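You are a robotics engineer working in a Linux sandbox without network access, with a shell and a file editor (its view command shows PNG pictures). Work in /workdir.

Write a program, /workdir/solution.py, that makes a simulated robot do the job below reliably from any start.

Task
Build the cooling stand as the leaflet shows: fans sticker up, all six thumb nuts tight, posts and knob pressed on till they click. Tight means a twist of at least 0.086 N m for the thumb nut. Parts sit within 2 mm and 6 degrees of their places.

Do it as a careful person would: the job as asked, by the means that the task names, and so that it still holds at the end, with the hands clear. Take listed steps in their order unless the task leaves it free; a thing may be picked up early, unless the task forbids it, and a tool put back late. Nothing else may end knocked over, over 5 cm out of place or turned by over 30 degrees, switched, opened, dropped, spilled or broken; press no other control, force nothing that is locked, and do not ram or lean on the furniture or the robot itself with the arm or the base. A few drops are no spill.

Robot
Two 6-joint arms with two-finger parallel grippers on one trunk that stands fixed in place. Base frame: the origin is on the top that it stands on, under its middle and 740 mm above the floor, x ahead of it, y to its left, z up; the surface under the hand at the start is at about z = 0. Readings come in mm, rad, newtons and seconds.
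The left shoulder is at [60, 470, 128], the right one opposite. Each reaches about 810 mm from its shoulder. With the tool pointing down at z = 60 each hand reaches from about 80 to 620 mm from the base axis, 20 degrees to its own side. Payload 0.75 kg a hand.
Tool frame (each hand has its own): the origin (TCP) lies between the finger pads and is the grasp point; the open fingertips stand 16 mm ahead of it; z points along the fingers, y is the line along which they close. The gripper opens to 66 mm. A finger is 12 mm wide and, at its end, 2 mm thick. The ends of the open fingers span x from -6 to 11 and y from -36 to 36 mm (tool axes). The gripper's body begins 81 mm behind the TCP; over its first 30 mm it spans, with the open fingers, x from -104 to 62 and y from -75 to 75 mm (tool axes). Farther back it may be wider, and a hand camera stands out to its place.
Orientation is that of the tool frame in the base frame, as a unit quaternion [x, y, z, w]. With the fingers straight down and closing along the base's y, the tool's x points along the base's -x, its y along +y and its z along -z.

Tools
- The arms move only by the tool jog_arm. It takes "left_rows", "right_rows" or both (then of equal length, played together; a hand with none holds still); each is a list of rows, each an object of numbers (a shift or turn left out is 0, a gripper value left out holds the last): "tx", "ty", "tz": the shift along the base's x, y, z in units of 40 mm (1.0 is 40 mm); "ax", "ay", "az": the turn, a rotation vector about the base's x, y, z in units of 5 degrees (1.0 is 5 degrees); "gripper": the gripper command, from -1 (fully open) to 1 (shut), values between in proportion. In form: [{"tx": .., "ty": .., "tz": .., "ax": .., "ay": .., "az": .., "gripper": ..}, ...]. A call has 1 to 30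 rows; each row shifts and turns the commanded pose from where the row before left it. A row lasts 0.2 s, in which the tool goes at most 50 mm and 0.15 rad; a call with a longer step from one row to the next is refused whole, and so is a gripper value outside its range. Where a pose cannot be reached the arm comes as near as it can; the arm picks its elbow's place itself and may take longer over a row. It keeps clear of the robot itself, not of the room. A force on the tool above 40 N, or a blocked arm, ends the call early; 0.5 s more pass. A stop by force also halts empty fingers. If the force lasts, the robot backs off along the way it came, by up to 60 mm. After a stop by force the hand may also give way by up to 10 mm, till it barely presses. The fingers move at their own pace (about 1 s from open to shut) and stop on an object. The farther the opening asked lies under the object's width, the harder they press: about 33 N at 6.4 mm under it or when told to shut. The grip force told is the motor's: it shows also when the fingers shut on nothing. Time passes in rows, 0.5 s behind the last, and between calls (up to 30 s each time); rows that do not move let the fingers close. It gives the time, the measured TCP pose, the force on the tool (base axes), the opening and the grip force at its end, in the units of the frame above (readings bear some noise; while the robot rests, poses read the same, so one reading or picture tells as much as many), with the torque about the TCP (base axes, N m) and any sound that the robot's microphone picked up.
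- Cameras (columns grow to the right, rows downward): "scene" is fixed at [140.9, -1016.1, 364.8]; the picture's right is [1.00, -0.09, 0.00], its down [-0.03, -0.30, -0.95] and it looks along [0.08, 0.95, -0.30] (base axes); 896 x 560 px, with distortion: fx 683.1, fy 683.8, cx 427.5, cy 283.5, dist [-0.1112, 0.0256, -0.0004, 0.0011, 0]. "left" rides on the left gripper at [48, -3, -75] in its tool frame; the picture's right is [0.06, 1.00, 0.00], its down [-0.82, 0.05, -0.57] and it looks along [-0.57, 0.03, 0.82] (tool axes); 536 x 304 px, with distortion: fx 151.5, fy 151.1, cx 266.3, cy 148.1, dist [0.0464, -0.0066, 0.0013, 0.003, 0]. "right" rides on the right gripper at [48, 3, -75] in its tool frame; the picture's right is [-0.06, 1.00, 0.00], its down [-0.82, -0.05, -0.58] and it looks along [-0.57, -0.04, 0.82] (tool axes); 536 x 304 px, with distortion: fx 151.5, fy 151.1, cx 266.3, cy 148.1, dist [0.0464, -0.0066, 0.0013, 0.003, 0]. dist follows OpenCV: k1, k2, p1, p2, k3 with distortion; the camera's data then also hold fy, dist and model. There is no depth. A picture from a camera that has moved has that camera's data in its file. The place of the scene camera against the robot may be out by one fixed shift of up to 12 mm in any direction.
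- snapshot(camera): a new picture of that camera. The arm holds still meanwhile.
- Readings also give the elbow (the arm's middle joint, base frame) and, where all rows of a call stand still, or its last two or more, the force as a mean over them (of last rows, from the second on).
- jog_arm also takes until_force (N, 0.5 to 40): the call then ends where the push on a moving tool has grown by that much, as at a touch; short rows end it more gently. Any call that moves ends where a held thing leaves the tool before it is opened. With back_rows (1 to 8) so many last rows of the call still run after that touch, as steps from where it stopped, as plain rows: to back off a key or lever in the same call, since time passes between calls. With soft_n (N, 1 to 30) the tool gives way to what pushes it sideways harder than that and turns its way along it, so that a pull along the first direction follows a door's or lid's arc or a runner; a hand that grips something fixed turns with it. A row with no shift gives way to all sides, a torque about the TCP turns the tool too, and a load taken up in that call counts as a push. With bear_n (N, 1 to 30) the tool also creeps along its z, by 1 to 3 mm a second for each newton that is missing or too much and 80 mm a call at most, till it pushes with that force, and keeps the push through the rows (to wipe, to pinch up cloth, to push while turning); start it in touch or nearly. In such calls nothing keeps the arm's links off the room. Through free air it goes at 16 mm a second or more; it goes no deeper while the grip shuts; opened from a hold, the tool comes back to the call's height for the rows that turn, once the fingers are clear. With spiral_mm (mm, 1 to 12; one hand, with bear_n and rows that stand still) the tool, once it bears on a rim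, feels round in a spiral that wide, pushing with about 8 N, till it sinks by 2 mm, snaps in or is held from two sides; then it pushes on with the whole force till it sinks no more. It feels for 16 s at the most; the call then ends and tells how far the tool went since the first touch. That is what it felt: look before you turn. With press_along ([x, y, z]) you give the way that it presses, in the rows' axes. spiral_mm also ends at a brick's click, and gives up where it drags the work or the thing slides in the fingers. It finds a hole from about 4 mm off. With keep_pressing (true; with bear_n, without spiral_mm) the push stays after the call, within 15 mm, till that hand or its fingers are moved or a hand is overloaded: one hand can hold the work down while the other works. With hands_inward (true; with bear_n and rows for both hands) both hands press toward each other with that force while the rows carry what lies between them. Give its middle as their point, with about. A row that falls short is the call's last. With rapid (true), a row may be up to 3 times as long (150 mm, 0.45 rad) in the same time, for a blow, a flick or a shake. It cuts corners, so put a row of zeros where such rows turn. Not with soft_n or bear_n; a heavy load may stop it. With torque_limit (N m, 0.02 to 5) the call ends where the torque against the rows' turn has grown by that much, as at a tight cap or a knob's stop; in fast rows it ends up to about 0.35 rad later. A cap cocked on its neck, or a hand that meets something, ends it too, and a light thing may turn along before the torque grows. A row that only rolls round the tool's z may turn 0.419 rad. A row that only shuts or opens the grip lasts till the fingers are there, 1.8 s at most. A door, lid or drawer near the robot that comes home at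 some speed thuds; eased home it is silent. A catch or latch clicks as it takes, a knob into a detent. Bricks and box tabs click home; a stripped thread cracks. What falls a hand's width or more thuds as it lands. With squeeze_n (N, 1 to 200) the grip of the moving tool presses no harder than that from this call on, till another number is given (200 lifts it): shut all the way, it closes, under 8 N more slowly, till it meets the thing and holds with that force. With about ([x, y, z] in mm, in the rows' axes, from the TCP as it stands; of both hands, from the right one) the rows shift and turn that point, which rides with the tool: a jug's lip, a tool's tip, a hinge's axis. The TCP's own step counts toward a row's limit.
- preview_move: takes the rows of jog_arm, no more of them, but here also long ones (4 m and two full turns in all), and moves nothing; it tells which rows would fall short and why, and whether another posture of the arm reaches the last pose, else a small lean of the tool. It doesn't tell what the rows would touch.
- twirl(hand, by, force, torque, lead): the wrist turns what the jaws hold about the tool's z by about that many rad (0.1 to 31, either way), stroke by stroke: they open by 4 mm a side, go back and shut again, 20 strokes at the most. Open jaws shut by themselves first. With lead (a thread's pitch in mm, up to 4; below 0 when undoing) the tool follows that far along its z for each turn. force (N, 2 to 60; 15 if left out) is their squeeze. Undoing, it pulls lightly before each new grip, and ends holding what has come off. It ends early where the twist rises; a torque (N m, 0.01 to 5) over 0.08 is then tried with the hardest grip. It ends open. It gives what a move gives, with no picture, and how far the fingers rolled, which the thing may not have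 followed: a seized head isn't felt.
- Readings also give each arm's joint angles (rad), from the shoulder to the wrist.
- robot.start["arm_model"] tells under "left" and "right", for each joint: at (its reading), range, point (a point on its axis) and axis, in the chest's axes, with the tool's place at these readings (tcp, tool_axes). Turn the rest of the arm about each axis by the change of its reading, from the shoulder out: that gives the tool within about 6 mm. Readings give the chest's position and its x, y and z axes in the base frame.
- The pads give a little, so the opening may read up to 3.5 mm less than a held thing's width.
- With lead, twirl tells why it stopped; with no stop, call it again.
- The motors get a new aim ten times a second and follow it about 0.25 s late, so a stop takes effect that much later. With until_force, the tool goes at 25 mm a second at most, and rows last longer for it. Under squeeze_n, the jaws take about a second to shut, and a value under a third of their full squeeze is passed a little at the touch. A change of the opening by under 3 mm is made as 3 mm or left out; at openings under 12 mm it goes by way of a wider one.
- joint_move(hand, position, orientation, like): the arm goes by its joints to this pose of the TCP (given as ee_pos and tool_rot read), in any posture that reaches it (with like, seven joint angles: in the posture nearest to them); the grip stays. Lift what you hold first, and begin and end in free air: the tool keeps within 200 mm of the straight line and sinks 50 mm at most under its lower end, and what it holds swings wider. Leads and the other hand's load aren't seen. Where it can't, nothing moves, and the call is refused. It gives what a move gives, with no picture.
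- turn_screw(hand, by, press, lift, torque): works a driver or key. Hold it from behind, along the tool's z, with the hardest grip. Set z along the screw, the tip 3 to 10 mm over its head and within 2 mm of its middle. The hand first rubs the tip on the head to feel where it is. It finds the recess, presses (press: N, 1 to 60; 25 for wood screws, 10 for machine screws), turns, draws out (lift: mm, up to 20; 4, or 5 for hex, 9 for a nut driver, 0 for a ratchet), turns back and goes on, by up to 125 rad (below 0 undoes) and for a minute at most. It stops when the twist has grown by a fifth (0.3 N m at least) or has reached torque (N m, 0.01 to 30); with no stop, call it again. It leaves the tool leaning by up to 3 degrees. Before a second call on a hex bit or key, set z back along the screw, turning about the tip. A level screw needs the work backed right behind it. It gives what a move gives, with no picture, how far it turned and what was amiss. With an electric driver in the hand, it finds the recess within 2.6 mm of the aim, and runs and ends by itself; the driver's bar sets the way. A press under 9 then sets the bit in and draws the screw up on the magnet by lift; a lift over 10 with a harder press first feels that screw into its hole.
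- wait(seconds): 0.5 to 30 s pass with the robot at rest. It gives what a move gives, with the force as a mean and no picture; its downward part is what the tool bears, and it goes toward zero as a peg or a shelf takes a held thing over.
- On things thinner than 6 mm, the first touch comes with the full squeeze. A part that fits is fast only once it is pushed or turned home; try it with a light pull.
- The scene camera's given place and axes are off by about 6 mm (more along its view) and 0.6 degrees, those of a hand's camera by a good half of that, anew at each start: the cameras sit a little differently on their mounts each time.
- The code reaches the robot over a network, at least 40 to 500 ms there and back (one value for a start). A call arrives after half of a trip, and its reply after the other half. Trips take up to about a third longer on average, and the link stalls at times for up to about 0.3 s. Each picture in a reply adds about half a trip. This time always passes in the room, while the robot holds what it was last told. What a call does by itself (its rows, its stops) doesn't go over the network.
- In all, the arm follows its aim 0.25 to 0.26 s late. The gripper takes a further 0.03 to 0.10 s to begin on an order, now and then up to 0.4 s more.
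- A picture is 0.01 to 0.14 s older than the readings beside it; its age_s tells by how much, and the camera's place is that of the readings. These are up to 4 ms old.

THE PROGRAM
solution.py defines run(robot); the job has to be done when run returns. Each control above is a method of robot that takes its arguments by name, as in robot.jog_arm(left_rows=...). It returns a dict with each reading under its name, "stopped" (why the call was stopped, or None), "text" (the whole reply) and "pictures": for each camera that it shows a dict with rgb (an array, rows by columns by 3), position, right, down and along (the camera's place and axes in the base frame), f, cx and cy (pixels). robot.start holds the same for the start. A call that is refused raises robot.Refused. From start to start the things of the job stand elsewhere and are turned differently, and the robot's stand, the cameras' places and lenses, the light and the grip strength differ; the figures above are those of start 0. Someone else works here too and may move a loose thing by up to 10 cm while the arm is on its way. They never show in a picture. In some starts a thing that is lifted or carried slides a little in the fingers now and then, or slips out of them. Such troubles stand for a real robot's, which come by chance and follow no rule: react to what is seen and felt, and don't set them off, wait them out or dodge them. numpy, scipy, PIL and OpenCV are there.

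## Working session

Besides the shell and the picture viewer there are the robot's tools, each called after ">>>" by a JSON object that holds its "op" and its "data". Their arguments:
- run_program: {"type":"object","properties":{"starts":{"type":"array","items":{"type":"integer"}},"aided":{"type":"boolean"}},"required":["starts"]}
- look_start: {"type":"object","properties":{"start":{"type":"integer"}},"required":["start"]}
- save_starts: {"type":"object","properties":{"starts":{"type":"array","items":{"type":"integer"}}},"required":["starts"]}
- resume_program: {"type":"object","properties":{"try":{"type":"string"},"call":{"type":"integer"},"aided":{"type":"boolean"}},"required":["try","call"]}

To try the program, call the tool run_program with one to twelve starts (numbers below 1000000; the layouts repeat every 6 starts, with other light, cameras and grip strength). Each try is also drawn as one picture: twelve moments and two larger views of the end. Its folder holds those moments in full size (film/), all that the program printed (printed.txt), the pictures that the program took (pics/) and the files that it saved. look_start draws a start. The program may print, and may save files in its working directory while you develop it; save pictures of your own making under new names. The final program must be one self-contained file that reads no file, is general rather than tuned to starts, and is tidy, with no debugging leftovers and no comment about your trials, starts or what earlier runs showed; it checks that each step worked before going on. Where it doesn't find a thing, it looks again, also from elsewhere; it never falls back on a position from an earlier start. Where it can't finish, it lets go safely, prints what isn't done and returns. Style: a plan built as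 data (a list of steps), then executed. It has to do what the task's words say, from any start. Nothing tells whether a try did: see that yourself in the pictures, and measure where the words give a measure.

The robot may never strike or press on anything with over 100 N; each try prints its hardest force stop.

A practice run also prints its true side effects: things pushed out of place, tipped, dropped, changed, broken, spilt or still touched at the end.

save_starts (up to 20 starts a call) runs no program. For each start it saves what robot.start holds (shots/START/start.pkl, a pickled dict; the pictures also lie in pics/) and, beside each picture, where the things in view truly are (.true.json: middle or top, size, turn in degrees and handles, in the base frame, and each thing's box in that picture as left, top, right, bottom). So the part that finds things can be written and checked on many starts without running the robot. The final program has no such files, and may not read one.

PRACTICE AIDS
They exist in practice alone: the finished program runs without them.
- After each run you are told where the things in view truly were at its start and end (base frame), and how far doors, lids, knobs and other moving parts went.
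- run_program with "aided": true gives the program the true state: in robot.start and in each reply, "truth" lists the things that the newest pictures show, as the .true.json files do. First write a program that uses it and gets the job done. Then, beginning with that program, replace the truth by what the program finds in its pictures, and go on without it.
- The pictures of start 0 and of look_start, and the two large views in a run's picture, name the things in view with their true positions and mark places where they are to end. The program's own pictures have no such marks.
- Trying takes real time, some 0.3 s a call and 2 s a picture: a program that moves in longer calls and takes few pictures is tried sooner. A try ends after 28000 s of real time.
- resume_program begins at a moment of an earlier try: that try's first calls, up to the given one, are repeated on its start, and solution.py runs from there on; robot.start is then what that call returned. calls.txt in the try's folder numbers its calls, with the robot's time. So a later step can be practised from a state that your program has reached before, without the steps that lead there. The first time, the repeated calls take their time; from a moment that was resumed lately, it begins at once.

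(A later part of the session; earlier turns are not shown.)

```bash
cd /workdir/dev; sed -n 1,270p src/60_builder.py
```

```text
# ---------------------------------------------------------------------------- the plan

@dataclass(frozen=True, eq=False)
class Step:
    name: str
    actions: tuple  # the builder's methods that carry it out and check it
    kind: Kind = None
    seat: np.ndarray = None  # where the middle of the part's top face ends, in the base's frame
    pin: float = 0.0  # the height of the stud or peg that it goes over
    play: float = 0.0  # how far it slides down that pin


def make_plan():
    plan, top = [Step("finding the base", ("find_base",)), Step("finding the parts", ("survey",))], 0.0
    for kind in (FILTER, FAN, GUARD):
        plan += [Step(f"{kind.name} {number}", ("put_on", "check"), kind, station + (top + kind.height) * UP,
                      STUD_HEIGHT, STUD_HEIGHT - top) for number, station in enumerate(STATIONS, 1)]
        top += kind.height
    for kind, fasten, places, floor, pin, play in ((NUT, "screw_down", STUDS, top, STUD_HEIGHT, 4),
                                                   (POST, "press_home", PEGS, 0, PEG_HEIGHT, 8.5),
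                                                   (KNOB, "press_home", [SHAFT], 0, PEG_HEIGHT, 8.5)):
        plan += [Step(f"{kind.name} {number}", ("put_on", fasten, "check"), kind,
                      place + (floor + kind.height) * UP, pin, play) for number, place in enumerate(places, 1)]
    return plan + [Step("taking the hands away", ("withdraw",))]


# Views of the base: the point on it (x, y), the camera's distance, its yaw, pitch and roll in degrees.
CALIBRATION_VIEWS = [
    (0, 10, 250, 0, -8, 0), (0, 10, 230, 35, 0, 8), (40, 10, 200, 60, -10, -10), (-60, 10, 190, 20, 18, 0),
    (-70, 10, 190, -25, 0, 18), (0, 10, 200, -55, -5, 0), (70, 10, 190, -25, 15, -15),
    (80, 10, 180, 15, -22, -5), (0, 10, 175, 0, 5, 22), (-20, 10, 175, 10, -25, 0),
    (0, 10, 175, 0, 20, -15), (0, 10, 260, 10, 10, 0)]
ENOUGH_VIEWS = 7
# The points of the table from which it is searched for parts.
SURVEY_POINTS = [(260, -480), (410, -480), (420, -350), (300, -380), (190, -330), (150, -200), (410, -210),
                 (410, -80), (280, -60), (150, -70), (210, 70), (370, 60)]
PAD_MIDDLE = 1.5  # along the tool's x
NUT_TWIST = 0.13  # N m, well over the least that counts as tight
WIND = 2.7  # the wrist turns a nut from this far one way to this far the other way


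def viewing(target, distance, yaw, pitch=0.0, roll=0.0):
    """The tool pose whose camera has the target in the part of its picture clear of the fingers."""
    pose = pointing_down((0, 0, 0), yaw, pitch, roll)
    return frame(target - apply(pose, (48 - 0.26 * distance, 0, -75 + 0.966 * distance)), pose[:3, :3])


def holding(kind, pitch=0.0, shift=0.0):
    """The tool's pose in a part's frame when it holds the part, shift off its middle along x."""
    axes = pointing_down((0, 0, 0), 0, pitch)[:3, :3]
    depth = kind.grip_depth - 5 * abs(np.sin(pitch))
    return frame((shift, 0, -0.6 * depth) - axes @ (PAD_MIDDLE, 0, TIP - 0.4 * depth), axes)


class PinSearch:
    """Where a pin may lie against the place where it was seen, given where it was not felt."""

    def __init__(self):
        span = np.arange(-4, 4.1, 0.25)
        self.places = plane_grid(span, span, 0)
        distance = norm(self.places, axis=-1)
        self.belief = np.exp(-0.5 * (distance / 0.6) ** 2) + 0.08 * np.exp(-0.5 * (distance / 1.6) ** 2)

    def best(self):
        return self.places.reshape(-1, 3)[cv2.GaussianBlur(self.belief, (0, 0), 2.4).argmax()]

    def missed(self, offset):
        self.belief *= 1 - 0.85 * np.exp(-(norm(self.places[..., :2] - offset[:2], axis=-1) / 0.9) ** 4)


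# ---------------------------------------------------------------------------- the builder

class Builder:
    def __init__(self, robot):
        self.left, self.right = Arm(robot, "left"), Arm(robot, "right")
        self.bench = Bench([self.left.shoulder, self.right.shoulder])
        self.middle = 0.0  # where the right fingers meet, along the tool's y
        self.surveys = 0
        self.fumbled = None  # the held part, if it has once failed to go on
        self.lost = None  # a part that has gone astray, where it was last

    # ------------------------------------------------------------ looking

    def park(self, arm):
        arm.travel(pointing_down((330, 0.88 * arm.shoulder[1], 270)), 150)

    def look_at(self, arm, target, distance, yaw, pitch=0.0, roll=0.0):
        """A picture of a point, from as nearly that way as the arm can reach; None if it cannot."""
        view = viewing(target, distance, yaw, pitch, roll)
        back = frame(target, rotation(heading(arm.bearing(target) - np.pi / 2) * 5 * DEG)) @ frame(-target)
        for _ in range(10):
            if (arm.solve(view) is not None and self.bench.clearance(apply(view, hand_points(FULL_OPENING))) > 12
                    and arm.allowed(arm.route(view, 120)[1:])):
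                arm.travel(view, 120, None if arm.held else FULL_OPENING)
                return arm.look()
            view = back @ view
        return None

    def find_base(self, _step):
        arm = self.right
        self.park(self.left)
        for place in ((260, -220), (260, -350), (260, -100)):
            arm.travel(viewing(np.r_[place, PLATE_Z], 300, 0, -8 * DEG), 150)
            picture = arm.look()
            fit = search_base(picture)
            if fit.support > 0.7:
                arm.calibration.add(arm.q, picture, fit)
                self.bench.base = arm.calibration.update(level(*fit.pose[:2, 3], PLATE_Z, yaw_of(fit.pose)),
                                                         (100, 100, 1))
                return self.calibrate(arm)
        raise Failed("the base is not in sight")

    def calibrate(self, arm):
        bench, calibration, whites = self.bench, arm.calibration, []
        base_spread = (100, 100, 1) if arm is self.right else (0.1, 0.1, 0.0005)
        for x, y, distance, yaw, pitch, roll in CALIBRATION_VIEWS:
            target = apply(bench.base, (x, y, 0))
            target -= max(norm((target - arm.shoulder)[:2]) - 620, 0) * heading(arm.bearing(target))
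            facing = yaw_of(bench.base) + np.pi / 2 if arm is self.right else arm.bearing(target)
            picture = self.look_at(arm, target, distance, facing + yaw * DEG, pitch * DEG, roll * DEG)
            if picture is None:
                continue
            picture = bench.without_built(picture, bench.base)
            fit = fit_edges(picture, picture.gray, base_edges, bench.base, [15, 15, 15, 0.08, 0.08, 0.08],
                            (7, 5, 3, 2, 1.5))
            if fit.support < 0.7:
                fit = search_base(picture)
            if fit.support > 0.7:
                calibration.add(arm.q, picture, fit)
                bench.base = calibration.update(bench.base, base_spread)
                pixels = picture.project(apply(fit.pose, plane_grid(np.arange(-40, 41, 20), [-25], 0)))
                whites += list(sample(picture.rgb, pixels)[0][picture.shows(pixels)])
        if len(calibration.views) < ENOUGH_VIEWS:
            raise Failed(f"the {arm.side} camera does not see the base well enough")
        arm.white = arm.white * np.median(whites / np.mean(whites, 1)[:, None], 0)

    def survey(self, _step=None):
        """Looks the table over for loose parts, each time from other places."""
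        arm = self.right
        turn, distance = ((0, 240), (35, 215), (-35, 270))[self.surveys % 3]
        self.surveys += 1
        for place in SURVEY_POINTS:
            picture = self.look_at(arm, np.r_[place, 0.0], distance, arm.bearing(place) + turn * DEG)
            if picture is not None:
                self.bench.note(picture, place, 220)

    def locate_base(self, picture):
        """The base's pose as this picture shows it; where little of it shows, mostly as last seen."""
        bench = self.bench
        for spread in (3, 0.3):
            fit = bench.fit_base(picture, bench.base, spread, (5, 3, 2, 1.5))
            if fit.matched > 18:
                break
        note('   base', round(fit.support, 2), round(fit.matched), show(fit.pose))
        if fit.support < 0.4 and fit.seen > 18:
            raise Failed("the base is not where it was")
        bench.base = level(*fit.pose[:2, 3], PLATE_Z, yaw_of(fit.pose))
        return fit.pose

    def find_base_again(self):
        """Looks at the whole base, which may have been moved with all that is built on it."""
        bench, known = self.bench, self.bench.base
        for distance, turn in ((260, 0), (300, 40), (300, -40)):
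            picture = self.look_at(self.right, known[:3, 3], distance, yaw_of(known) + np.pi / 2 + turn * DEG)
            if picture is None:
                continue
            guesses = [known] + guess_base(picture, yaw_of(known) + np.arange(-60, 61, 6) * DEG)
            fit = max((bench.fit_base(picture, guess, 15, (9, 7, 5, 3, 2, 1.5)) for guess in guesses),
                      key=lambda fit: fit.matched)
            note('   base again', round(fit.support, 2), round(fit.matched), show(fit.pose))
            if fit.support > 0.7 and fit.matched > 35:
                bench.base = level(*fit.pose[:2, 3], PLATE_Z, yaw_of(fit.pose))
                return
        raise Failed("the base is not in sight")

    def seek(self, kind, place):
        """Looks round a place for a part that has fallen; tells whether one was found."""
        arm, bench, found = self.right, self.bench, []
        known = ([bench.seat(step) for step in bench.built if step.kind is kind]
                 + [part.pose for part in bench.loose if part.kind is kind])
        for turn, pitch in ((0, 0), (70, -10), (-70, -10)):
            picture = self.look_at(arm, np.r_[place, 20], 200, arm.bearing(place) + turn * DEG, pitch * DEG)
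            if picture is not None:
                found += [part for part in find_fallen(picture, kind, place, 170)
                          if all(norm((part.pose - pose)[:3, 3]) > 8 for pose in known)]
        note('   sought', arm.robot.n, [(round(part.support, 2), show(part.pose)) for part in sorted(found, key=lambda part: -part.support)][:3])
        if found:
            part = max(found, key=lambda part: part.support)
            bench.loose = [other for other in bench.loose if not other.overlaps(part)] + [part]
        return bool(found)

    def find_part(self, kind):
        """The loose part of a kind that is best taken next: a fallen one first, as it may be in the way."""
        def choices():
            return [part for part in self.bench.loose if part.kind is kind]

        def cost(part):
            return next(self.grips(self.right, part), [100])[0] - 10 * part.support - 1000 * part.fallen

        if self.lost and (self.lost.kind is not kind or self.seek(kind, self.lost.place)):
            self.lost = None
        if not choices():
            self.survey()
        for place in [self.bench.base[:2, 3]] + SURVEY_POINTS:
            if choices():
                return min(choices(), key=cost)
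            self.seek(kind, np.array(place))
        raise Failed(f"no {kind.name} is in sight")

    # ------------------------------------------------------------ taking parts

    def grips(self, arm, part):
        """The ways to take a part that the arm can reach, as (cost, turn, grip), the best first."""
        kind, bearing, ways = part.kind, arm.bearing(part.place), []
        hand = hand_points(kind.opening)
        turns = np.arange(0, 360, 180 if kind is GUARD and not part.fallen else 90 if kind.square else 15) * DEG
        if not kind.square:
            turns += bearing - yaw_of(part.pose)
        for turn, pitch, shift in itertools.product(turns, (0, -8, 8, -15, 15, -22, 22, -30),
                                                    (0, -14, 14) if kind.square else [0]):
            grip = holding(kind, pitch * DEG, shift)
            tool = part.pose @ level(0, 0, 0, turn) @ grip
            spin = abs(wrapped(yaw_of(tool) + np.pi - bearing))
            if spin < 155 * DEG:
                room = self.bench.clearance(apply(tool, hand), part)
                reach = norm((apply(tool, (0, 0, -40)) - arm.shoulder)[:2])
                cramped = max(135 + 40 * min(1.6 * np.sin(spin), 1) - reach, 0)  # by the arm's own body
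                lean = np.arccos(min(-tool[2, 2], 1))
                cost = crowding(room) + cramped + spin + 9 * lean + 0.15 * abs(pitch) + 0.7 * abs(shift)
                ways.append((cost, turn, grip, tool))
        for cost, turn, grip, tool in sorted(ways, key=lambda way: way[0]):
            if arm.solve(raised(tool, TRAVEL_Z + 40 - tool[2, 3] / 2)) is not None and arm.solve(tool) is not None:
                yield cost, turn, grip

    def choose_grip(self, arm, part):
        """Turns the part's frame to the best way to take it, and returns the tool's pose in that frame."""
        ways = list(itertools.islice(self.grips(arm, part), 40))
        for margin, (_, turn, grip) in itertools.product((6, 2), ways):
            pose, inward = part.pose @ level(0, 0, 0, turn), frame(-margin * heading(arm.bearing(part.place)))
            if arm.allowed([inward @ goal for goal in arm.route(pose @ grip, part.kind.travel_height)[1:]]):
                part.pose = pose
                return grip
        self.bench.loose.remove(part)
        raise Failed(f"no way to take the {part.kind.name}")

    def hover(self, arm, part, goal):
        near = norm((goal - arm.tool)[:2, 3]) < 30
        arm.travel(goal, 0 if near else part.kind.travel_height, part.kind.opening)
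        if not self.bench.see_again(arm.look(), part):
            raise Failed(f"the {part.kind.name} is not where it was")

    def pick(self, arm, part):
        kind = part.kind

        def over(height):
            return part.pose @ raised(grip, height)

        grip = self.choose_grip(arm, part)
        self.hover(arm, part, raised(over(0), kind.grip_depth + max(TRAVEL_Z - part.pose[2, 3], 45)))
        grip = self.choose_grip(arm, part)
        self.hover(arm, part, over(kind.grip_depth + 25))
        arm.move(over(kind.grip_depth + 8))
        arm.settle(over(kind.grip_depth + 4), tolerance=0.8, tries=3)
        arm.move(over(0), step=8, free=False)
        arm.settle(over(0), tolerance=0.8, free=not part.fallen)
        self.bench.loose.remove(part)
        self.lost = part
        if not kind.fills(arm.grip(0)):
            raise Failed(f"the fingers did not close on the {kind.name}")
        seen = inverse(arm.tool) @ part.pose
```

```bash
cd /workdir/dev; sed -n 271,520p src/60_builder.py; cat src/70_run.py; cat log.py e13.py c_drop.py mk.sh tr.sh trf.sh a51.py util.py vw.py
```

```text
        arm.held = Sighting(kind, pointing_down((seen[0, 3], self.middle if arm is self.right else 0, seen[2, 3]),
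                                                0, np.arctan2(seen[0, 2], -seen[2, 2])))
        note('   took', arm.robot.n, show(inverse(seen) @ arm.held.pose))
        self.lost = None
        arm.rise(25)

    def put_down(self, arm):
        """Sets the held part on a free spot of the table, where the right arm can take it well."""
        bench, kind = self.bench, arm.held.kind
        spots = []
        for x, y in itertools.product(np.arange(100, 420, 15.0), np.arange(-520, 120, 15.0)):
            reaches = [norm((x, y) - each.shoulder[:2]) for each in (arm, self.right)]
            rim = np.array([x, y, 0]) + (kind.width / 2 + 12) * heading(np.arange(12) * np.pi / 6)
            spots.append((0.15 * sum(max(0, reach - 545, 220 - reach) for reach in reaches)
                          + 0.01 * norm((x, y) - arm.tool[:2, 3]) + max(0, 20 - bench.clearance(rim)), x, y))
        for _, x, y in sorted(spots)[:30]:
            pose = level(x, y, kind.height, arm.bearing((x, y)))
            tool = pose @ inverse(arm.held.pose)
            if arm.allowed(arm.route(tool, kind.travel_height)[1:]):
                arm.travel(raised(tool, 15), kind.travel_height)
                arm.settle(raised(tool, 6), tolerance=1, tries=2)
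                arm.move(raised(tool, -1), step=4, free=False)
                self.release(arm)
                bench.loose.append(Sighting(kind, pose, 0.5, 300.0))
                return bench.loose[-1]
        raise Failed(f"no room to lay the {kind.name} down")

    def relay(self, part):
        """The left arm brings a part within reach of the right one."""
        self.park(self.right)
        if len(self.left.calibration.views) < ENOUGH_VIEWS:
            self.calibrate(self.left)
        self.pick(self.left, part)
        part = self.put_down(self.left)
        self.park(self.left)
        return part

    def release(self, arm):
        kind, arm.held = arm.held.kind, None
        arm.grip(kind.opening)
        arm.rise(kind.grip_depth + 12)

    def fetch(self, part):
        way = next(self.grips(self.right, part), None)
        far = norm(part.place - self.right.shoulder[:2]) > 570
        if way is None or far and -way[2][2, 2] < np.cos(10 * DEG):
            part = self.relay(part)
        self.pick(self.right, part)

    # ------------------------------------------------------------ putting parts on

    def best_turn(self, step, held):
        """The part's turn against the base that leaves the hand most room at its seat."""
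        arm, bench, kind = self.right, self.bench, step.kind
        ahead = arm.bearing(bench.seat(step)[:3, 3]) - yaw_of(bench.base)

        def cost(turn):
            tool = bench.base @ level(*step.seat, turn) @ inverse(held)
            room = bench.clearance(apply(raised(tool, 10 if kind.square else 0), hand_points(kind.opening)))
            return (crowding(room) * (not kind.square) + 0.05 * abs(wrapped(turn - ahead)) / DEG
                    + 100 * (arm.solve(raised(tool, 60)) is None))

        return min(np.arange(0, 360, 90 if kind.square else 10) * DEG, key=cost)

    def measure_held(self, picture):
        """Finds how the part sits in the right fingers."""
        arm = self.right
        held, pose = arm.held, arm.tool @ arm.held.pose
        if held.kind.square:
            fit = fit_part(picture, held.kind, pose, (3, 1, 2, 0.01, 0.1, 0.02), (4.5, 3.3, 2, 1.3, 0))
        else:
            fit = fit_outline(picture, held.kind, pose, (3, 0.3, 0.05, 0.003, 0.05 if held.kind is POST else 0.003))
        note('   held', arm.robot.n, round(fit.support, 2), round(fit.matched), show(inverse(pose) @ fit.pose),
             (inverse(arm.tool) @ fit.pose)[:3, 3])
        if fit.support < 0.3:
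            raise Failed(f"the {held.kind.name} is not seen in the fingers")
        held.pose = inverse(arm.tool) @ fit.pose
        if held.kind.square:
            self.middle = held.pose[1, 3]

    def line_up(self, step):
        """Brings the held part over its pin; returns the tool's pose at which the two touch."""
        arm, bench, kind = self.right, self.bench, step.kind
        touching = level(*step.seat[:2], step.pin + kind.height, self.best_turn(step, arm.held.pose))
        if not kind.square:
            backdrop = np.array([np.clip(step.seat[0], -100, 100), -30, 44 + kind.height])
            showing = frame(backdrop - 22 * touching[:3, 0], touching[:3, :3])
            arm.travel(bench.base @ showing @ inverse(arm.held.pose), kind.travel_height)
            self.measure_held(arm.look())
        arm.travel(raised(bench.base @ touching @ inverse(arm.held.pose), 10), kind.travel_height)
        picture = arm.look()
        if kind.square:
            self.measure_held(picture)
        picture.hide(kind.corners(arm.tool @ arm.held.pose))
        return self.locate_base(picture) @ touching @ inverse(arm.held.pose)

    def feel_in(self, step, touching):
        """Sets the part down lightly, where its pin most likely is, till it sinks over the pin."""
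        arm, search = self.right, PinSearch()
        underside = apply(arm.held.pose, -step.kind.height * UP)
        top, enough = touching[2, 3], min(0.6 * step.play, 4)
        for _ in range(12):
            goal = frame(search.best() + (top - touching[2, 3]) * UP) @ touching
            arm.settle(arm.calibration.tool(arm.swing(arm.solve(goal), 3)), underside)
            arm.follow([arm.swing(arm.q, top - depth - arm.tool[2, 3]) for depth in (0, 3)], free=False)
            height = np.inf
            while top - enough < arm.tool[2, 3] < height - 0.6:
                height = arm.tool[2, 3]
                arm.follow([arm.swing(arm.q, -3)], free=False)
            note('   tap', arm.robot.n, search.best()[:2], apply(arm.tool, underside) - apply(touching, underside))
            if arm.tool[2, 3] <= top - enough:
                return top
            search.missed(apply(arm.tool, underside) - apply(touching, underside))
            top = max(top, arm.tool[2, 3])
            arm.follow([arm.swing(arm.q, top + 3 - arm.tool[2, 3])], free=False)
        raise Failed(f"the {step.kind.name} does not go over its pin")

    def put_on(self, step):
        arm, bench, kind = self.right, self.bench, step.kind
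        if step in bench.built:
            return
        if arm.held is None:
            part = self.find_part(kind)
            offset = apply(inverse(bench.seat(step)), part.pose[:3, 3])
            if norm(offset[:2]) < 3 and offset[2] < (3 if kind.square else 6.5):
                bench.loose.remove(part)
                bench.built.append(step)
                return
            self.fetch(part)
        touching = self.line_up(step)
        arm.sounds = ""
        top = self.feel_in(step, touching)
        bottom = top - step.play + max(kind.grip_depth - kind.height, 0)
        arm.press(frame(arm.tool[:3, 3], touching[:3, :3]), bottom, 8 if kind.square else 0)
        note('   short', arm.robot.n, arm.tool[2, 3] - bottom)
        if kind.square and arm.tool[2, 3] > bottom + 4:
            raise Failed(f"the {kind.name} jams on the studs")
        bench.built.append(step)
        self.release(arm)

    def take_nut(self, step, offset, afresh):
        """Grips the nut on its stud with the wrist wound back, offset along the pads."""
        arm = self.right

        def wound():
            top = self.bench.seat(step)[:3, 3]
            return holding(NUT, top, arm.bearing(top) + WIND) @ frame((PAD_MIDDLE - offset, 0, 0))

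        if afresh or arm.adrift:
            arm.travel(raised(wound(), 22), wound()[2, 3] + 22, NUT.width + 10)
            self.locate_base(arm.look())
            arm.move(raised(wound(), 4), step=8)
        else:
            arm.roll(-WIND - arm.q[5])
        arm.settle(wound(), tolerance=0.8, tries=3)
        if not NUT.fills(arm.grip(0)):
            raise Failed("the fingers did not close on the nut")
        arm.follow([arm.swing(arm.q, -1.5)], free=False)

    def screw_down(self, step):
        """Turns the nut down in long strokes, and once it bears, slowly till it is tight."""
        arm, bears, tight = self.right, False, NUT_TWIST
        for stroke in range(20):
            self.take_nut(step, 2.0 if bears else 0.5, stroke % 4 == 0)
            start, before = arm.q[5], apply(inverse(arm.tool), self.bench.seat(step)[:3, 3])
            if bears:
                stopped = arm.roll(0.6, 0.05, torque_limit=tight)
            else:
                stopped = arm.roll(WIND - arm.q[5], 0.2, torque_limit=0.045)
            note('   stroke', arm.robot.n, bears, round(arm.q[5] - start, 2), before, apply(inverse(arm.tool), self.bench.seat(step)[:3, 3]), arm.opening, stopped, arm.sounds)
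            arm.grip(NUT.width + 10)
            if bears and "torque" in str(stopped):
                arm.rise(20)
                return
            tight = max(tight - 0.015 * bears, 0.1)
            bears = bool(stopped) and not bears
        raise Failed("the nut does not come tight")

    def press_home(self, step):
        """Presses on the part's top with the shut fingertips till it snaps home."""
        arm = self.right
        if "snap" in arm.sounds:
            return
        top = self.bench.seat(step)[:3, 3]
        tool = pointing_down(top, arm.bearing(top)) @ frame((-2.5, 0, -TIP))
        arm.travel(raised(tool, 12), tool[2, 3] + 12, 0)
        arm.grip(0)
        arm.settle(raised(tool, 5), tolerance=0.8)
        arm.press(tool, tool[2, 3] - 4, 32)
        note('   pressed', arm.robot.n, arm.tool[:3, 3] - tool[:3, 3], arm.sounds)
        arm.rise(15)
        if "snap" not in arm.sounds:
            raise Failed(f"the {step.kind.name} did not click")

    def check(self, step):
        """Makes sure in a picture that the part sits at its place."""
        arm, bench, kind = self.right, self.bench, step.kind
        top = bench.seat(step)[:3, 3]
        picture = self.look_at(arm, top, 140, arm.bearing(top))
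        if picture is None:
            raise Failed(f"the {kind.name}'s place cannot be looked at")
        seat = self.locate_base(picture) @ frame(step.seat)
        fit = fit_part(picture, kind, seat, (0.4, 0.4, 3, 0.03, 0.03, 0.02), (4, 3, 2, 0))
        note('   check', arm.robot.n, round(fit.support, 2), round(fit.matched), show(inverse(seat) @ fit.pose))
        high = fit.pose[2, 3] > seat[2, 3] + 4
        if fit.support < (0.6 if kind.square else 0.3) or high and kind.square:
            bench.built.remove(step)
            self.lost = Sighting(kind, seat)
            raise Failed(f"the {kind.name} is not at its place")
        if high:
            raise Failed(f"the {kind.name} stands too high")

    # ------------------------------------------------------------ when something goes wrong

    def lift_clear(self):
        """Notes what has left the fingers, and lifts the hands over all that is on the table."""
        for arm in (self.left, self.right):
            if arm.held and not arm.held.kind.fills(arm.opening):
                self.lost, arm.held = Sighting(arm.held.kind, arm.tool @ arm.held.pose), None
            if arm.tool[2, 3] < TRAVEL_Z + TIP:
                if not arm.held:
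                    arm.grip(min(arm.opening + 12, FULL_OPENING))
                arm.rise(TRAVEL_Z + TIP + 10 - arm.tool[2, 3])

    def recover(self):
        """Gets ready to try a step again; a part that twice would not go on is gripped afresh."""
        self.lift_clear()
        if self.left.held:
            self.put_down(self.left)
        if self.left.tool[1, 3] < 300:
            self.park(self.left)
        if len(self.right.calibration.views) >= ENOUGH_VIEWS:
            self.find_base_again()
        if self.right.held and self.right.held is self.fumbled and self.right.held.kind is not GUARD:
            self.put_down(self.right)
        self.fumbled = self.right.held

    def withdraw(self, _step=None):
        """Lays down whatever is held and takes both hands away."""
        self.lift_clear()
        for arm in (self.left, self.right):
            if arm.held:
                self.put_down(arm)
            self.park(arm)


# ---------------------------------------------------------------------------- carrying out the plan

ATTEMPTS = 10


def carry_out(builder, step, troubles):
    """Tries a step till it works; tells whether it did."""
    for attempt in range(ATTEMPTS):
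        try:
            if attempt:
                builder.recover()
            for action in step.actions:
                getattr(builder, action)(step)
            return True
        except troubles as trouble:
            print(f"{step.name}: {trouble}")
    return False


def run(robot):
    builder, plan = Builder(robot), make_plan()
    troubles = (Failed, robot.Refused, np.linalg.LinAlgError)
    for number, step in enumerate(plan):
        if not carry_out(builder, step, troubles):
            carry_out(builder, plan[-1], troubles)
            print("Not done:", ", ".join(left.name for left in plan[number:] if left.kind) or step.name)
            return
    print("The cooling stand is built.")


# ---- dev only
import pickle, os, time, sys, io, traceback
np.set_printoptions(precision=2, suppress=True, linewidth=200)
def show(T):
    x = untwist(T); return np.r_[x[:3], np.degrees(x[3:])]
TRACE = open('trace.txt', 'w')
def note(*a):
    print(*a, file=TRACE); TRACE.flush()
class Logged:
    def __init__(s, robot):
        s._r = robot; s.start = robot.start; s.Refused = robot.Refused; s.log = []; s.n = 0; s.tag = None; s.truth = robot.start.get('truth')
    def __getattr__(s, name):
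        if name.startswith('__'): raise AttributeError(name)
        f = getattr(s._r, name)
        def call(**k):
            s.n += 1
            r = f(**k)
            if 'truth' in r: s.truth = r['truth']
            fr = sys._getframe(1); where = []
            while fr: where.append(fr.f_code.co_name); fr = fr.f_back
            s.log.append(dict(n=s.n, name=name, k=k, tag=s.tag, where=where[:8], r={a: b for a, b in r.items() if a != 'pictures'}))
            return r
        return call
PICS = []; BUILDER = []
_look = Arm.look
def look(s):
    _snap = s.robot.snapshot; got = {}
    class R:
        def snapshot(_, **k):
            got['r'] = _snap(**k); return got['r']
    keep = s.robot; s.robot = R()
    try: p = _look(s)
    finally: s.robot = keep
    d = dict(got['r']['pictures'][s.side]); d['rgb'] = np.asarray(d['rgb'], np.uint8)
    B = BUILDER[0] if BUILDER else None
    PICS.append(dict(n=keep.n, tag=keep.tag, by=sys._getframe(1 + (sys._getframe(1).f_code.co_name == 'look_at')).f_code.co_name, data=d, pose=p.pose.copy(), tool=s.tool, q=s.q.copy(), opening=s.opening, side=s.side, white=s.white, truth=got['r'].get('truth'),
                     base=B and B.bench.base, built=B and [t.name for t in B.bench.built], held=s.held and (s.held.kind.name, s.held.pose.copy())))
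    return p
Arm.look = look
def save(robot, **extra):
    pickle.dump(dict(log=robot.log, pics=PICS, start=robot.start, **extra), open('log.pkl', 'wb'))
def dump_state(B, n):
    def arm(a): return dict(aim=a.aim, adrift=a.adrift, white=a.white, lag=(a.lag.state.copy(), a.lag.covariance.copy()), values=a.calibration.values, views=list(a.calibration.views), reply={k: v for k, v in a.reply.items() if k != 'pictures'})
    S = dict(left=arm(B.left), right=arm(B.right), base=B.bench.base, loose=[(p.kind.name, p.pose, p.support, p.distance) for p in B.bench.loose], built=[t.name for t in B.bench.built], held=B.right.held and (B.right.held.kind.name, B.right.held.pose), middle=B.middle, n=n, start=B.right.robot.start)
    os.makedirs('states', exist_ok=True); pickle.dump(S, open(f'states/{n}.pkl', 'wb'))
def load_state(robot, path, plan):
    S = pickle.load(open(path, 'rb')); robot.start = S['start']; robot.n = S['n']; B = Builder(robot); K = {k.name: k for k in KINDS}
    for a in (B.left, B.right):
        d = S[a.side]; a.aim = d['aim']; a.adrift = d['adrift']; a.white = d['white']; a.lag.state, a.lag.covariance = d['lag']; a.calibration.adopt(d['values']); a.calibration.views = d['views']; a.take(d['reply'])
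    B.bench.base = S['base']; B.bench.loose = [Sighting(K[k], p, s, d) for k, p, s, d in S['loose']]; B.bench.built = [t for t in plan if t.name in S['built']]
    B.middle = S.get('middle', .85); B.right.held = S['held'] and Sighting(K[S["held"][0]], S["held"][1])
    return B
def traced(cls, name, after):
    f = getattr(cls, name)
    def g(s, *a, **k):
        r = f(s, *a, **k); after(s, r, *a, **k); return r
    setattr(cls, name, g)
traced(Arm, 'settle', lambda s, r, goal, *a, **k: note('   settle', s.robot.n, round(r, 2), 'dz', round(s.tool[2, 3] - goal[2, 3], 2), 'lean', np.degrees(rotation_vector(goal[:3, :3] @ s.tool[:3, :3].T))))
traced(Arm, 'grip', lambda s, r, o, **k: note('   grip', s.robot.n, o, '->', r, s.read('grip_force'), 'tool', s.tool[:3, 3]))
def brief(r): return {k: v for k, v in r.items() if k not in ('truth', 'text', 'pictures', 'right_tool_rot', 'right_elbow', 'right_joint angles', 'right_ee_pos') and not k.startswith(('left', 'chest', 'right joints')) and v is not None}
# dev runner: whole plan with trace; optional injected slips
import builtins, random
traced(Builder,'choose_grip',lambda s,r,arm,p: note('  grasp',arm.side,p.kind.name,p.pose[:3,3],'spin',round(wrapped(yaw_of(p.pose@r)+np.pi-arm.bearing(p.place))/DEG),'pitch',round(np.arctan2(r[0,2],-r[2,2])/DEG),'x',round(apply(r,(0,0,TIP))[0])))
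traced(Builder,'survey',lambda s,r,*a: note('survey',s.right.robot.n,' '.join(f"{p.kind.name[-4:]}({p.place[0]:.0f},{p.place[1]:.0f})" for p in s.bench.loose)))
SLIP={}
_send=Arm.send
def send(s,poses,opening=None):
    if s.held and SLIP.get('left',0)>0 and opening is None:
        SLIP['rows']=SLIP.get('rows',0)-len(poses)-5
        if SLIP['rows']<0:
            SLIP['left']-=1; SLIP['rows']=random.uniform(*SLIP['span']); k=random.randrange(len(poses)); held,s.held=s.held,None
            if k>1: _send(s,poses[:k-1])
            _send(s,poses[max(k-1,0):k+2],min(held.kind.width+12,66)); _send(s,[s.aim]*3); s.held=held
            note('  DROPPED',s.robot.n,sys._getframe(3).f_code.co_name,s.tool[:3,3])
            if s.tool[2,3]<TRAVEL_Z: s.held=None; s.rise(25); s.held=held
            return _send(s,[s.aim],0)
    return _send(s,poses,opening)
Arm.send=send
def run(robot):
    robot=Logged(robot); plan=make_plan(); random.seed(int(robot.start['right_ee_pos'][0]*10+robot.start['left_ee_pos'][1]*1000)); fails=[]
    try:
        if robot.start['t']>1:
            B=load_state(robot,STATE,plan); plan=[t for t in plan if t.kind and t not in B.bench.built]
        else: B=Builder(robot)
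        BUILDER.append(B)
        for step in plan:
            if step.kind and not WANT(step): continue
            SLIP.update(left=DROPS(step),span=(10,190)); SLIP['rows']=random.uniform(*SLIP['span'])
            for attempt in range(ATTEMPTS):
                robot.tag=step.name; note(step.name,robot.n,'t',B.right.reply['t'])
                try:
                    if attempt: B.recover()
                    for action in step.actions: getattr(B,action)(step)
                    break
                except (Failed,robot.Refused) as f:
                    note('  FAILED',robot.n,f); fails.append(step.name)
                if attempt>=GIVE_UP: attempt=ATTEMPTS; break
            else: attempt=ATTEMPTS
            if attempt==ATTEMPTS: print('gave up at',step.name); B.withdraw(); return
            dump_state(B,robot.n)
        print('done; retries',len(fails))
    finally: save(robot)
STATE=None; WANT=lambda t: True; DROPS=lambda t: 0; GIVE_UP=10
WANT=lambda t: t.kind.square; DROPS=lambda t: int(bool(t.kind)); GIVE_UP=3
#!/bin/sh
# mk.sh [extra files]: joins src/*.py and the extras into solution.py
cd /workdir/dev; cat src/*.py "$@" > ../solution.py
#!/bin/sh
cat /workdir/runs/$1*/trace.txt | sed "s/right_//g; s/stopped in row [0-9]* (right hand): //; s/; the commanded pose is now the measured one//; s/the right tool went since the first touch/went/; s/'//g; s/  */ /g; s/moment: \[[^]]*\], //; s/wrist_force/F/; s/gripper_width/w/; s/grip_force/gf/"
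#!/bin/sh
# trf.sh RUN: only steps, drops, failures, searches
./tr.sh $1 | grep "DROPPED\|FAILED\|sought\|base again\|^[a-z]" | grep -v "^survey" | sed 's/np.float64//g; s/array//g; s/\.[0-9]*\([] ,]\)/\1/g; s/[(),]//g; s/  */ /g; s/\]\s*[01]\.[0-9]* \[.*/]/' | cut -c1-110
from util import *
import re
plan=make_plan()
def builder(run,n):
    D=load(run); f=sorted([f for f in glob.glob(f'/workdir/runs/{run}/states/*') if int(f.split('/')[-1][:-4])<=n],key=lambda f:int(f.split('/')[-1][:-4]))[-1]
    St=pickle.load(open(f,'rb'))
    class R: start=St['start']
    B=Builder(R); K={k.name:k for k in KINDS}
    for a in (B.left,B.right):
        d=St[a.side]; a.aim=d['aim']; a.calibration.adopt(d['values']); a.calibration.views=d['views']; a.take(d['reply']); a.white=d['white']
    B.bench.base=St['base']; B.bench.loose=[Sighting(K[k],p,s,d) for k,p,s,d in St['loose']]; B.bench.built=[t for t in plan if t.name in St['built']]
    return B,D
if __name__=='__main__':
  for run,n,kind in (('020_start35',1400,POST),('020_start30',1330,POST),('020_start39',650,GUARD)):
    B,D=builder(run,n); a=B.right; print(run,a.calibration.values[:6]/DEG)
    for part in B.bench.loose:
      if part.kind is kind:
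        print(' ',part.place,'r',norm(part.place-a.shoulder[:2]))
        for c,yaw,pitch in B.grasps(a,part)[:4]:
            T=holding(kind,part.pose[:3,3],yaw,pitch); Rd=a.chain.pose(a.solve(T)); tip=apply(Rd,(0,0,TIP))
            print('    ',round(c,1),'spin',round(wrapped(yaw-a.bearing(part.place))/DEG),'pitch',round(pitch/DEG),'read r',round(norm(tip[:2]-a.shoulder[:2])),'z',round(tip[2]),'read pitch',round(np.degrees(Rd[:3,2]@heading(a.bearing(tip)))))
import sys,pickle,glob,importlib,types,json
import numpy as np,cv2
np.set_printoptions(precision=2,suppress=True,linewidth=220)
S=types.ModuleType('S'); sys.modules['S']=S
exec(compile('note=lambda *a:None; show=lambda T:0\n'+''.join(open(f).read() for f in sorted(glob.glob('/workdir/dev/src/*.py'))),'S','exec'),S.__dict__)
globals().update({k:v for k,v in S.__dict__.items() if not k.startswith('__')})
from lib0 import sheet,plot
np.set_printoptions(precision=2,suppress=True,linewidth=220)
def show(T):
    x=untwist(T); return np.r_[x[:3],np.degrees(x[3:])]
class U(pickle.Unpickler):
    def find_class(s,m,n):
        return getattr(S,n) if hasattr(S,n) and not m.startswith(('numpy','builtins','scipy')) else super().find_class(m,n)
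def load(run): return U(open(glob.glob(f'/workdir/runs/{run}*/log.pkl')[0],'rb')).load()
def pic(p,margin=3):
    P=Picture(p['data'],p['pose'],p.get('white',(1,1,1))); P.hide_fingers(p['tool'],p['opening'],margin); P.tool=p['tool']; return P
def u8(a): return np.clip(a,0,255).astype(np.uint8)
def big(a,s): return cv2.resize(u8(a),None,fx=s,fy=s,interpolation=cv2.INTER_CUBIC)
def crop(P,point,half,s):
    u,v=P.project(np.array(point,float)); return big(cv2.getRectSubPix(u8(P.rgb),(2*half,2*half),(float(round(u)+.5),float(round(v)+.5))),s)
def rowpose(T,row):
    g=lambda k:row.get(k,0)
    return frame(T[:3,3]+40*np.array([g('tx'),g('ty'),g('tz')]),rotation(5*DEG*np.array([g('ax'),g('ay'),g('az')]))@T[:3,:3])
def recal(D,side='right'):
    class Rb: start=D['start']
    a=Arm(Rb,side); a.calibration.adopt(D['values'])
    for p in D['pics']:
        if p['side']==side: p['tool']=a.calibration.tool(p['q']); p['pose']=p['tool']@a.calibration.eye
    if 'white' not in D['pics'][0]:
        w=[]
        for p in D['pics'][:13]:
            P=pic(p); uv=P.project(apply(D['base'],[(x,-25,0) for x in (-40,-20,0,20,40)])); w+=list(sample(P.rgb,uv[:,None])[:,0][P.shows(uv)])
        w=np.array(w); w=np.median(w/w.mean(1)[:,None],0)
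        for p in D['pics']: p['white']=w
    return a
# vw.py run n1 n2 ... [-s scale] [-c cols]: sheet of logged pictures by call number
from util import *
a=sys.argv[1:]; sc=1.3; cols=2
if '-s' in a: i=a.index('-s'); sc=float(a[i+1]); del a[i:i+2]
if '-c' in a: i=a.index('-c'); cols=int(a[i+1]); del a[i:i+2]
D=load(a[0])
if len(a)==1: print([(p['n'],p['by']) for p in D['pics']])
else: sheet([cv2.putText(big(p['data']['rgb'],sc),f"{p['n']} {p['tag']} {p['by']}",(5,18),0,.6,(255,255,0),1) for p in D['pics'] if str(p['n']) in a[1:]],cols)
```

View /workdir/start0/pics/000_scene.png

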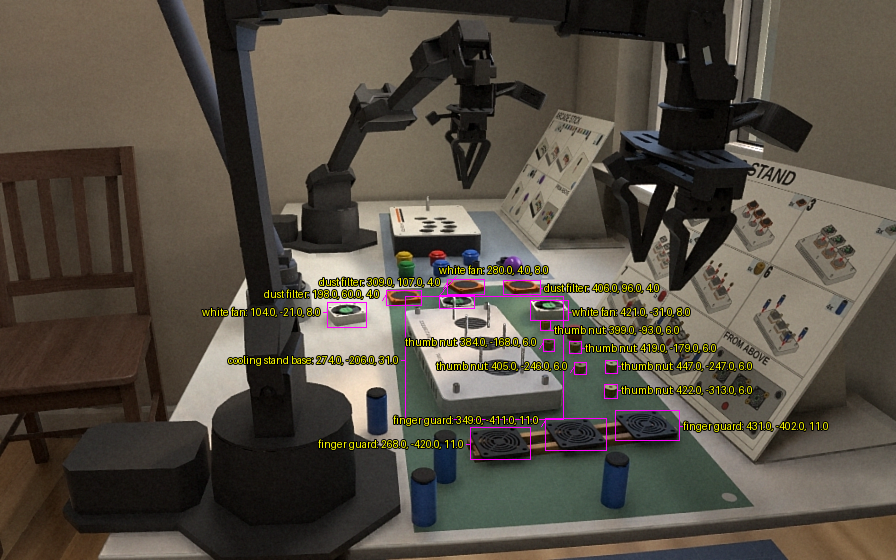

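```bash
cd /workdir/dev; ls ../runs | tail -20; ./trf.sh 022_start45 | tail -30; ./trf.sh 022_start46 | tail -30; nproc
```

```text
019_start1
020_start30
020_start31
020_start32
020_start33
020_start34
020_start35
020_start36
020_start37
020_start38
020_start39
020_start40
020_start41
021_start0
022_start42
022_start43
022_start44
022_start45
022_start46
022_start47
finding the base 0 t 0.0
finding the parts 39 t 51.0
dust filter 1 75 t 108.8
 DROPPED 108 press [ 265 -124 44]
 FAILED 110 the dust filter slipped out of the fingers
dust filter 1 110 t 162.7
 base again 0 188 [ 250 -200 27 -0 0 -90]
 sought 124 [0.97 [ 265 -125 35 -0 0 -0]
dust filter 2 127 t 195.3
 FAILED 191 the right arm stopped: the held thing left the tool
dust filter 2 191 t 298.1
 base again 0 186 [ 250 -200 27 -0 0 -90]
 sought 205 [1.0 [191 45 5 -1 -0 28]
 DROPPED 225 travel [ 266 -197 112]
 FAILED 226 the dust filter slipped out of the fingers
dust filter 2 226 t 357.6
 base again 0 190 [ 250 -200 27 -0 0 -90]
 sought 238 [1.0 [ 227 -130 41 -6 -10 67]
 FAILED 250 the fingers did not close on the dust filter
dust filter 2 250 t 404.6
 base again 0 187 [ 249 -201 28 -0 0 -90]
 sought 264 [1.0 [ 227 -129 41 -6 -9 67]
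 FAILED 281 the fingers did not close on the dust filter
finding the base 0 t 0.0
finding the parts 39 t 55.8
dust filter 1 75 t 118.2
 DROPPED 92 travel [128 88 117]
 FAILED 93 the dust filter slipped out of the fingers
dust filter 1 93 t 149.3
 base again 0 180 [ 233 -207 28 -0 0 -104 ]
 sought 102 [1.0 [126 88 4 -0 0 -0]
dust filter 2 136 t 222.1
 DROPPED 180 travel [ 97 58 113]
 FAILED 181 the dust filter slipped out of the fingers
dust filter 2 181 t 228.2
 base again 0 144 [ 233 -207 28 0 0 -104]
 sought 188 [1.0 [148 69 3 -0 -0 7]]
dust filter 3 234 t 376.7
 DROPPED 270 g [ 230 -277 86]
 FAILED 272 the dust filter slipped out of the fingers
dust filter 3 272 t 452.6
 base again 0 92 [ 233 -207 28 -0 -0 -104]
 sought 284 [1.0 [ 238 -274 50 -0 40 10]
 FAILED 295 the right arm stopped: the force on the tool passed its limit at 47 N the readings are from after 
dust filter 3 295 t 497.0
 base again 0 86 [ 233 -207 28 0 0 -104]
 FAILED 305 the dust filter is not where it was
dust filter 3 305 t 510.6
 base again 0 90 [ 233 -207 28 0 -0 -104]
 sought 353 [0.97 [ 237 -277 35 0 -0 5]
 FAILED 363 the fingers did not close on the dust filter
2
```

```bash
cd /workdir/dev; ./tr.sh 022_start46 | sed -n '/DROPPED 270/,$p' | cut -c1-170 | head -40; echo; ./tr.sh 022_start45 | sed -n '/DROPPED 225/,$p' | cut -c1-170 | head -30; for s in 42 43 44 47; do ./trf.sh 022_start$s | grep -c "FAILED"; done
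```

```text
 DROPPED 270 g [ 230.82 -277.08 86.92]
 FAILED 272 the dust filter slipped out of the fingers
dust filter 3 272 t 452.6
 base again 0.75 92 [ 233.42 -207.12 28.28 -0.01 -0.02 -104.19]
 sought 284 [(np.float64(1.0), array([ 238.65, -274.17, 50.73, -0.18, 40.6 , 10.65])), (np.float64(0.73), array([ 255.54, -157.95, 58.28, 1.66, 6.4 , 72.89])), (np.float6
 grasp right dust filter [ 238.65 -274.17 50.73] spin -35 pitch 0 x -12
 again 1.0 [ 237.96 -274.01 51.04 -0.06 40.84 10.43]
 grasp right dust filter [ 237.96 -274.01 51.04] spin -36 pitch 8 x 2
 again 0.95 [ 238.23 -273.97 51.34 -0.33 41.34 10.58]
 settle 294 5.02 dz 6.15 lean [-0.78 1.4 0.3 ]
 FAILED 295 the right arm stopped: the force on the tool passed its limit at 47 N (the readings are from after the stop)
dust filter 3 295 t 497.0
 grip 296 66.0 -> 66.0 0.1 tool [ 256.32 -272.49 73.73]
 base again 0.73 86 [ 233.16 -207.4 28.12 0. 0. -104.23]
 grasp right dust filter [ 238.23 -273.97 51.34] spin -36 pitch 8 x -12
 again 0.3 [ 237.92 -275.56 50.3 0.71 38.86 16.79]
 FAILED 305 the dust filter is not where it was
dust filter 3 305 t 510.6
 base again 0.76 90 [ 233.29 -207.31 28.24 0. -0.01 -104.23]
survey 344 post(211,-478) nut(409,-268) knob(374,-57) fan(260,14) fan(393,14) uard(212,-411) nut(373,-277) post(267,-512) post(451,-490) post(344,-485) nut(408,-318) uard
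 sought 353 [(np.float64(0.97), array([ 237.33, -277.35, 35.25, 0.47, -0.88, 5.95])), (np.float64(0.94), array([ 236.85, -278. , 34.33, -1.03, -0.74, 5.65])), (np.float64
 grasp right dust filter [ 237.33 -277.35 35.25] spin -41 pitch 0 x 2
 again 0.98 [ 237.58 -276.98 35.3 0.19 -0.23 5.82]
 grasp right dust filter [ 237.58 -276.98 35.3 ] spin -42 pitch 0 x 2
 again 0.99 [ 237.25 -277.18 35.96 -0.33 0.38 5.65]
 settle 361 0.54 dz -0.09 lean [-0.08 -0.24 0.61]
 settle 362 0.03 dz 0.3 lean [-0.04 0.07 -0.27]
 grip 363 0 -> 54.6 33.5 tool [ 240.45 -281.88 46.19]
 FAILED 363 the fingers did not close on the dust filter
 grip 364 66.0 -> 66.0 0.0 tool [ 238.13 -278.6 46.17]

 DROPPED 225 travel [ 266.24 -197.37 112.39]
 FAILED 226 the dust filter slipped out of the fingers
dust filter 2 226 t 357.6
 base again 0.96 190 [ 250.43 -200.79 27.97 -0.03 0.08 -90.36]
 sought 238 [(np.float64(1.0), array([ 227.77, -130.7 , 41.15, -6.48, -10.16, 67.93])), (np.float64(1.0), array([ 227.77, -130.76, 41.32, -6.51, -9.98, 67.97])), (np.floa
 grasp right dust filter [ 227.77 -130.7 41.15] spin -85 pitch -8 x 1
 again 0.97 [ 227.67 -130.65 41.66 1.46 -10.28 -21.62]
 grasp right dust filter [ 227.67 -130.65 41.66] spin -86 pitch 0 x 2
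 again 0.99 [ 227.77 -130.82 41.58 1.76 -10.32 -21.53]
 settle 247 0.45 dz -0.59 lean [ 0.08 -0.14 0.17]
 settle 249 0.57 dz 0.6 lean [-0.3 -0.21 0.36]
 grip 250 0 -> 53.0 32.7 tool [ 228.44 -128.33 53.68]
 FAILED 250 the fingers did not close on the dust filter
dust filter 2 250 t 404.6
 grip 251 65.0 -> 64.7 0.1 tool [ 228.34 -130.52 53.59]
 base again 0.95 187 [ 249.36 -201.98 28.1 -0.03 0.09 -90.13]
 sought 264 [(np.float64(1.0), array([ 227.98, -129.66, 41.01, -6.81, -9.46, 67.76])), (np.float64(1.0), array([ 227.97, -129.67, 41.13, -7.07, -9.27, 67.76])), (np.float
 grasp right dust filter [ 227.98 -129.66 41.01] spin 94 pitch 0 x 2
 again 1.0 [ 227.89 -129.66 41.45 -15.76 -3.15 157.21]
 grasp right dust filter [ 227.89 -129.66 41.45] spin 94 pitch 8 x 2
 again 1.0 [ 228.08 -129.71 41.77 -15.76 -3.14 157.17]
 settle 275 1.04 dz -0.3 lean [0.11 0.09 0.39]
 settle 280 0.72 dz 0.2 lean [ 0.1 -0.01 0.27]
 grip 281 0 -> 53.4 33.3 tool [ 227.92 -127.91 53.37]
 FAILED 281 the fingers did not close on the dust filter
 grip 282 65.4 -> 65.1 0.1 tool [ 226.96 -127.63 53.27]
13
9
6
10
```

```bash
cd /workdir/dev; cat ../runs/02[02]_*/trace.txt | grep "settle" | awk '{e=$3; d=$5; if (d<0) d=-d; n++; if (e>1.5||d>2.5) print}; END{print n}' | head -30; ./trf.sh 022_start42 | tail -22;  ./trf.sh 022_start44 | tail -14
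```

```text
   settle 174 1.73 dz 0.33 lean [-0.31  0.15 -0.18]
   settle 223 1.77 dz -2.22 lean [-0.37 -0.26 -0.03]
   settle 195 5.29 dz 8.37 lean [ 1.69  0.08 -0.66]
   settle 1201 1.59 dz 0.02 lean [-0.22 -0.3  -0.11]
   settle 123 2.4 dz -0.41 lean [ 0.13  0.22 -0.23]
   settle 141 1.89 dz 4.33 lean [-0.54 -0.15  0.02]
   settle 211 0.74 dz 2.68 lean [0.34 0.03 0.11]
   settle 705 2.79 dz -0.46 lean [-0.44  0.44 -0.13]
   settle 156 1.26 dz 2.75 lean [0.2  0.42 0.08]
   settle 590 1.52 dz 0.51 lean [ 0.36  0.05 -0.49]
   settle 1080 1.67 dz 1.13 lean [-0.01 -0.29  0.15]
   settle 184 1.71 dz -0.42 lean [ 0.4   0.04 -0.09]
   settle 248 0.25 dz 3.17 lean [-0.22  0.23  0.11]
   settle 345 1.93 dz -0.03 lean [-0.41 -0.01  0.31]
   settle 403 2.01 dz -0.49 lean [ 0.19 -0.35 -0.02]
   settle 414 1.72 dz 1.47 lean [-0.06  0.11 -0.08]
   settle 338 2.21 dz 1.94 lean [-0.16  0.33  0.26]
   settle 400 1.53 dz 2.46 lean [ 0.11  0.31 -0.13]
   settle 630 2.19 dz 0.71 lean [-0.27 -0.21  0.03]
   settle 706 1.95 dz -0.52 lean [ 0.02  0.03 -0.27]
   settle 1053 1.52 dz -0.36 lean [ 0.21 -0.13 -0.23]
   settle 142 1.64 dz -1.28 lean [ 0.05  0.05 -0.04]
   settle 245 1.76 dz 1.76 lean [ 0.17 -0.06 -0.36]
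   settle 1165 2.89 dz 2.53 lean [ 0.02 -0.13 -0.08]
   settle 241 2.13 dz 1.03 lean [-0.22  0.01  0.15]
   settle 324 0.87 dz 3.78 lean [-0.02  0.14 -0.09]
   settle 329 1.15 dz 2.86 lean [-0.17  0.02  0.24]
   settle 517 1.58 dz 2.73 lean [-0.35 -0.2   0.23]
   settle 125 0.63 dz 2.72 lean [ 0.04 -0.1   0.01]
   settle 416 1.61 dz 2.63 lean [-0.55  0.23  0.63]
 FAILED 568 the finger guard slipped out of the fingers
finger guard 2 568 t 1110.8
 base again 1 115 [ 268 -197 28 0 -0 -83 ]
 sought 582 [1.0 [ 282 -111 39 9 15 12]
 FAILED 585 the finger guard is not where it was
finger guard 2 585 t 1153.8
 base again 0 71 [ 268 -197 28 0 -0 -83]
finger guard 3 620 t 1215.9
 FAILED 660 the finger guard is not where it was
finger guard 3 660 t 1287.5
 base again 0 71 [ 268 -197 28 0 -0 -83]
 sought 711 [1.0 [ 272 -112 34 16 -4 4]
 DROPPED 744 put_on [ 310 -269 69]
 FAILED 746 the finger guard slipped out of the fingers
finger guard 3 746 t 1469.3
 base again 0 61 [ 268 -197 27 -0 -0 -83]
 sought 760 [0.88 [ 299 -179 13 -19 -12 -0 ]
 FAILED 763 the finger guard is not where it was
finger guard 3 763 t 1518.0
 base again 0 63 [ 268 -197 28 0 -0 -83]
 sought 811 [0.86 [ 276 -290 46 3 5 26]
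 FAILED 814 the finger guard is not where it was
 DROPPED 227 g [115 61 26]
 FAILED 229 the dust filter slipped out of the fingers
dust filter 2 229 t 357.2
 base again 0 185 [ 238 -216 28 0 0 -114]
 sought 241 [1.0 [114 65 5 -2 3 7]
dust filter 3 279 t 479.9
 FAILED 286 the dust filter is not where it was
dust filter 3 286 t 486.2
 base again 1 152 [ 238 -216 28 0 0 -114]
 FAILED 340 the left arm cannot reach that far
dust filter 3 340 t 576.4
 FAILED 341 the left arm cannot reach that far
dust filter 3 341 t 576.4
 FAILED 341 the left arm cannot reach that far
```

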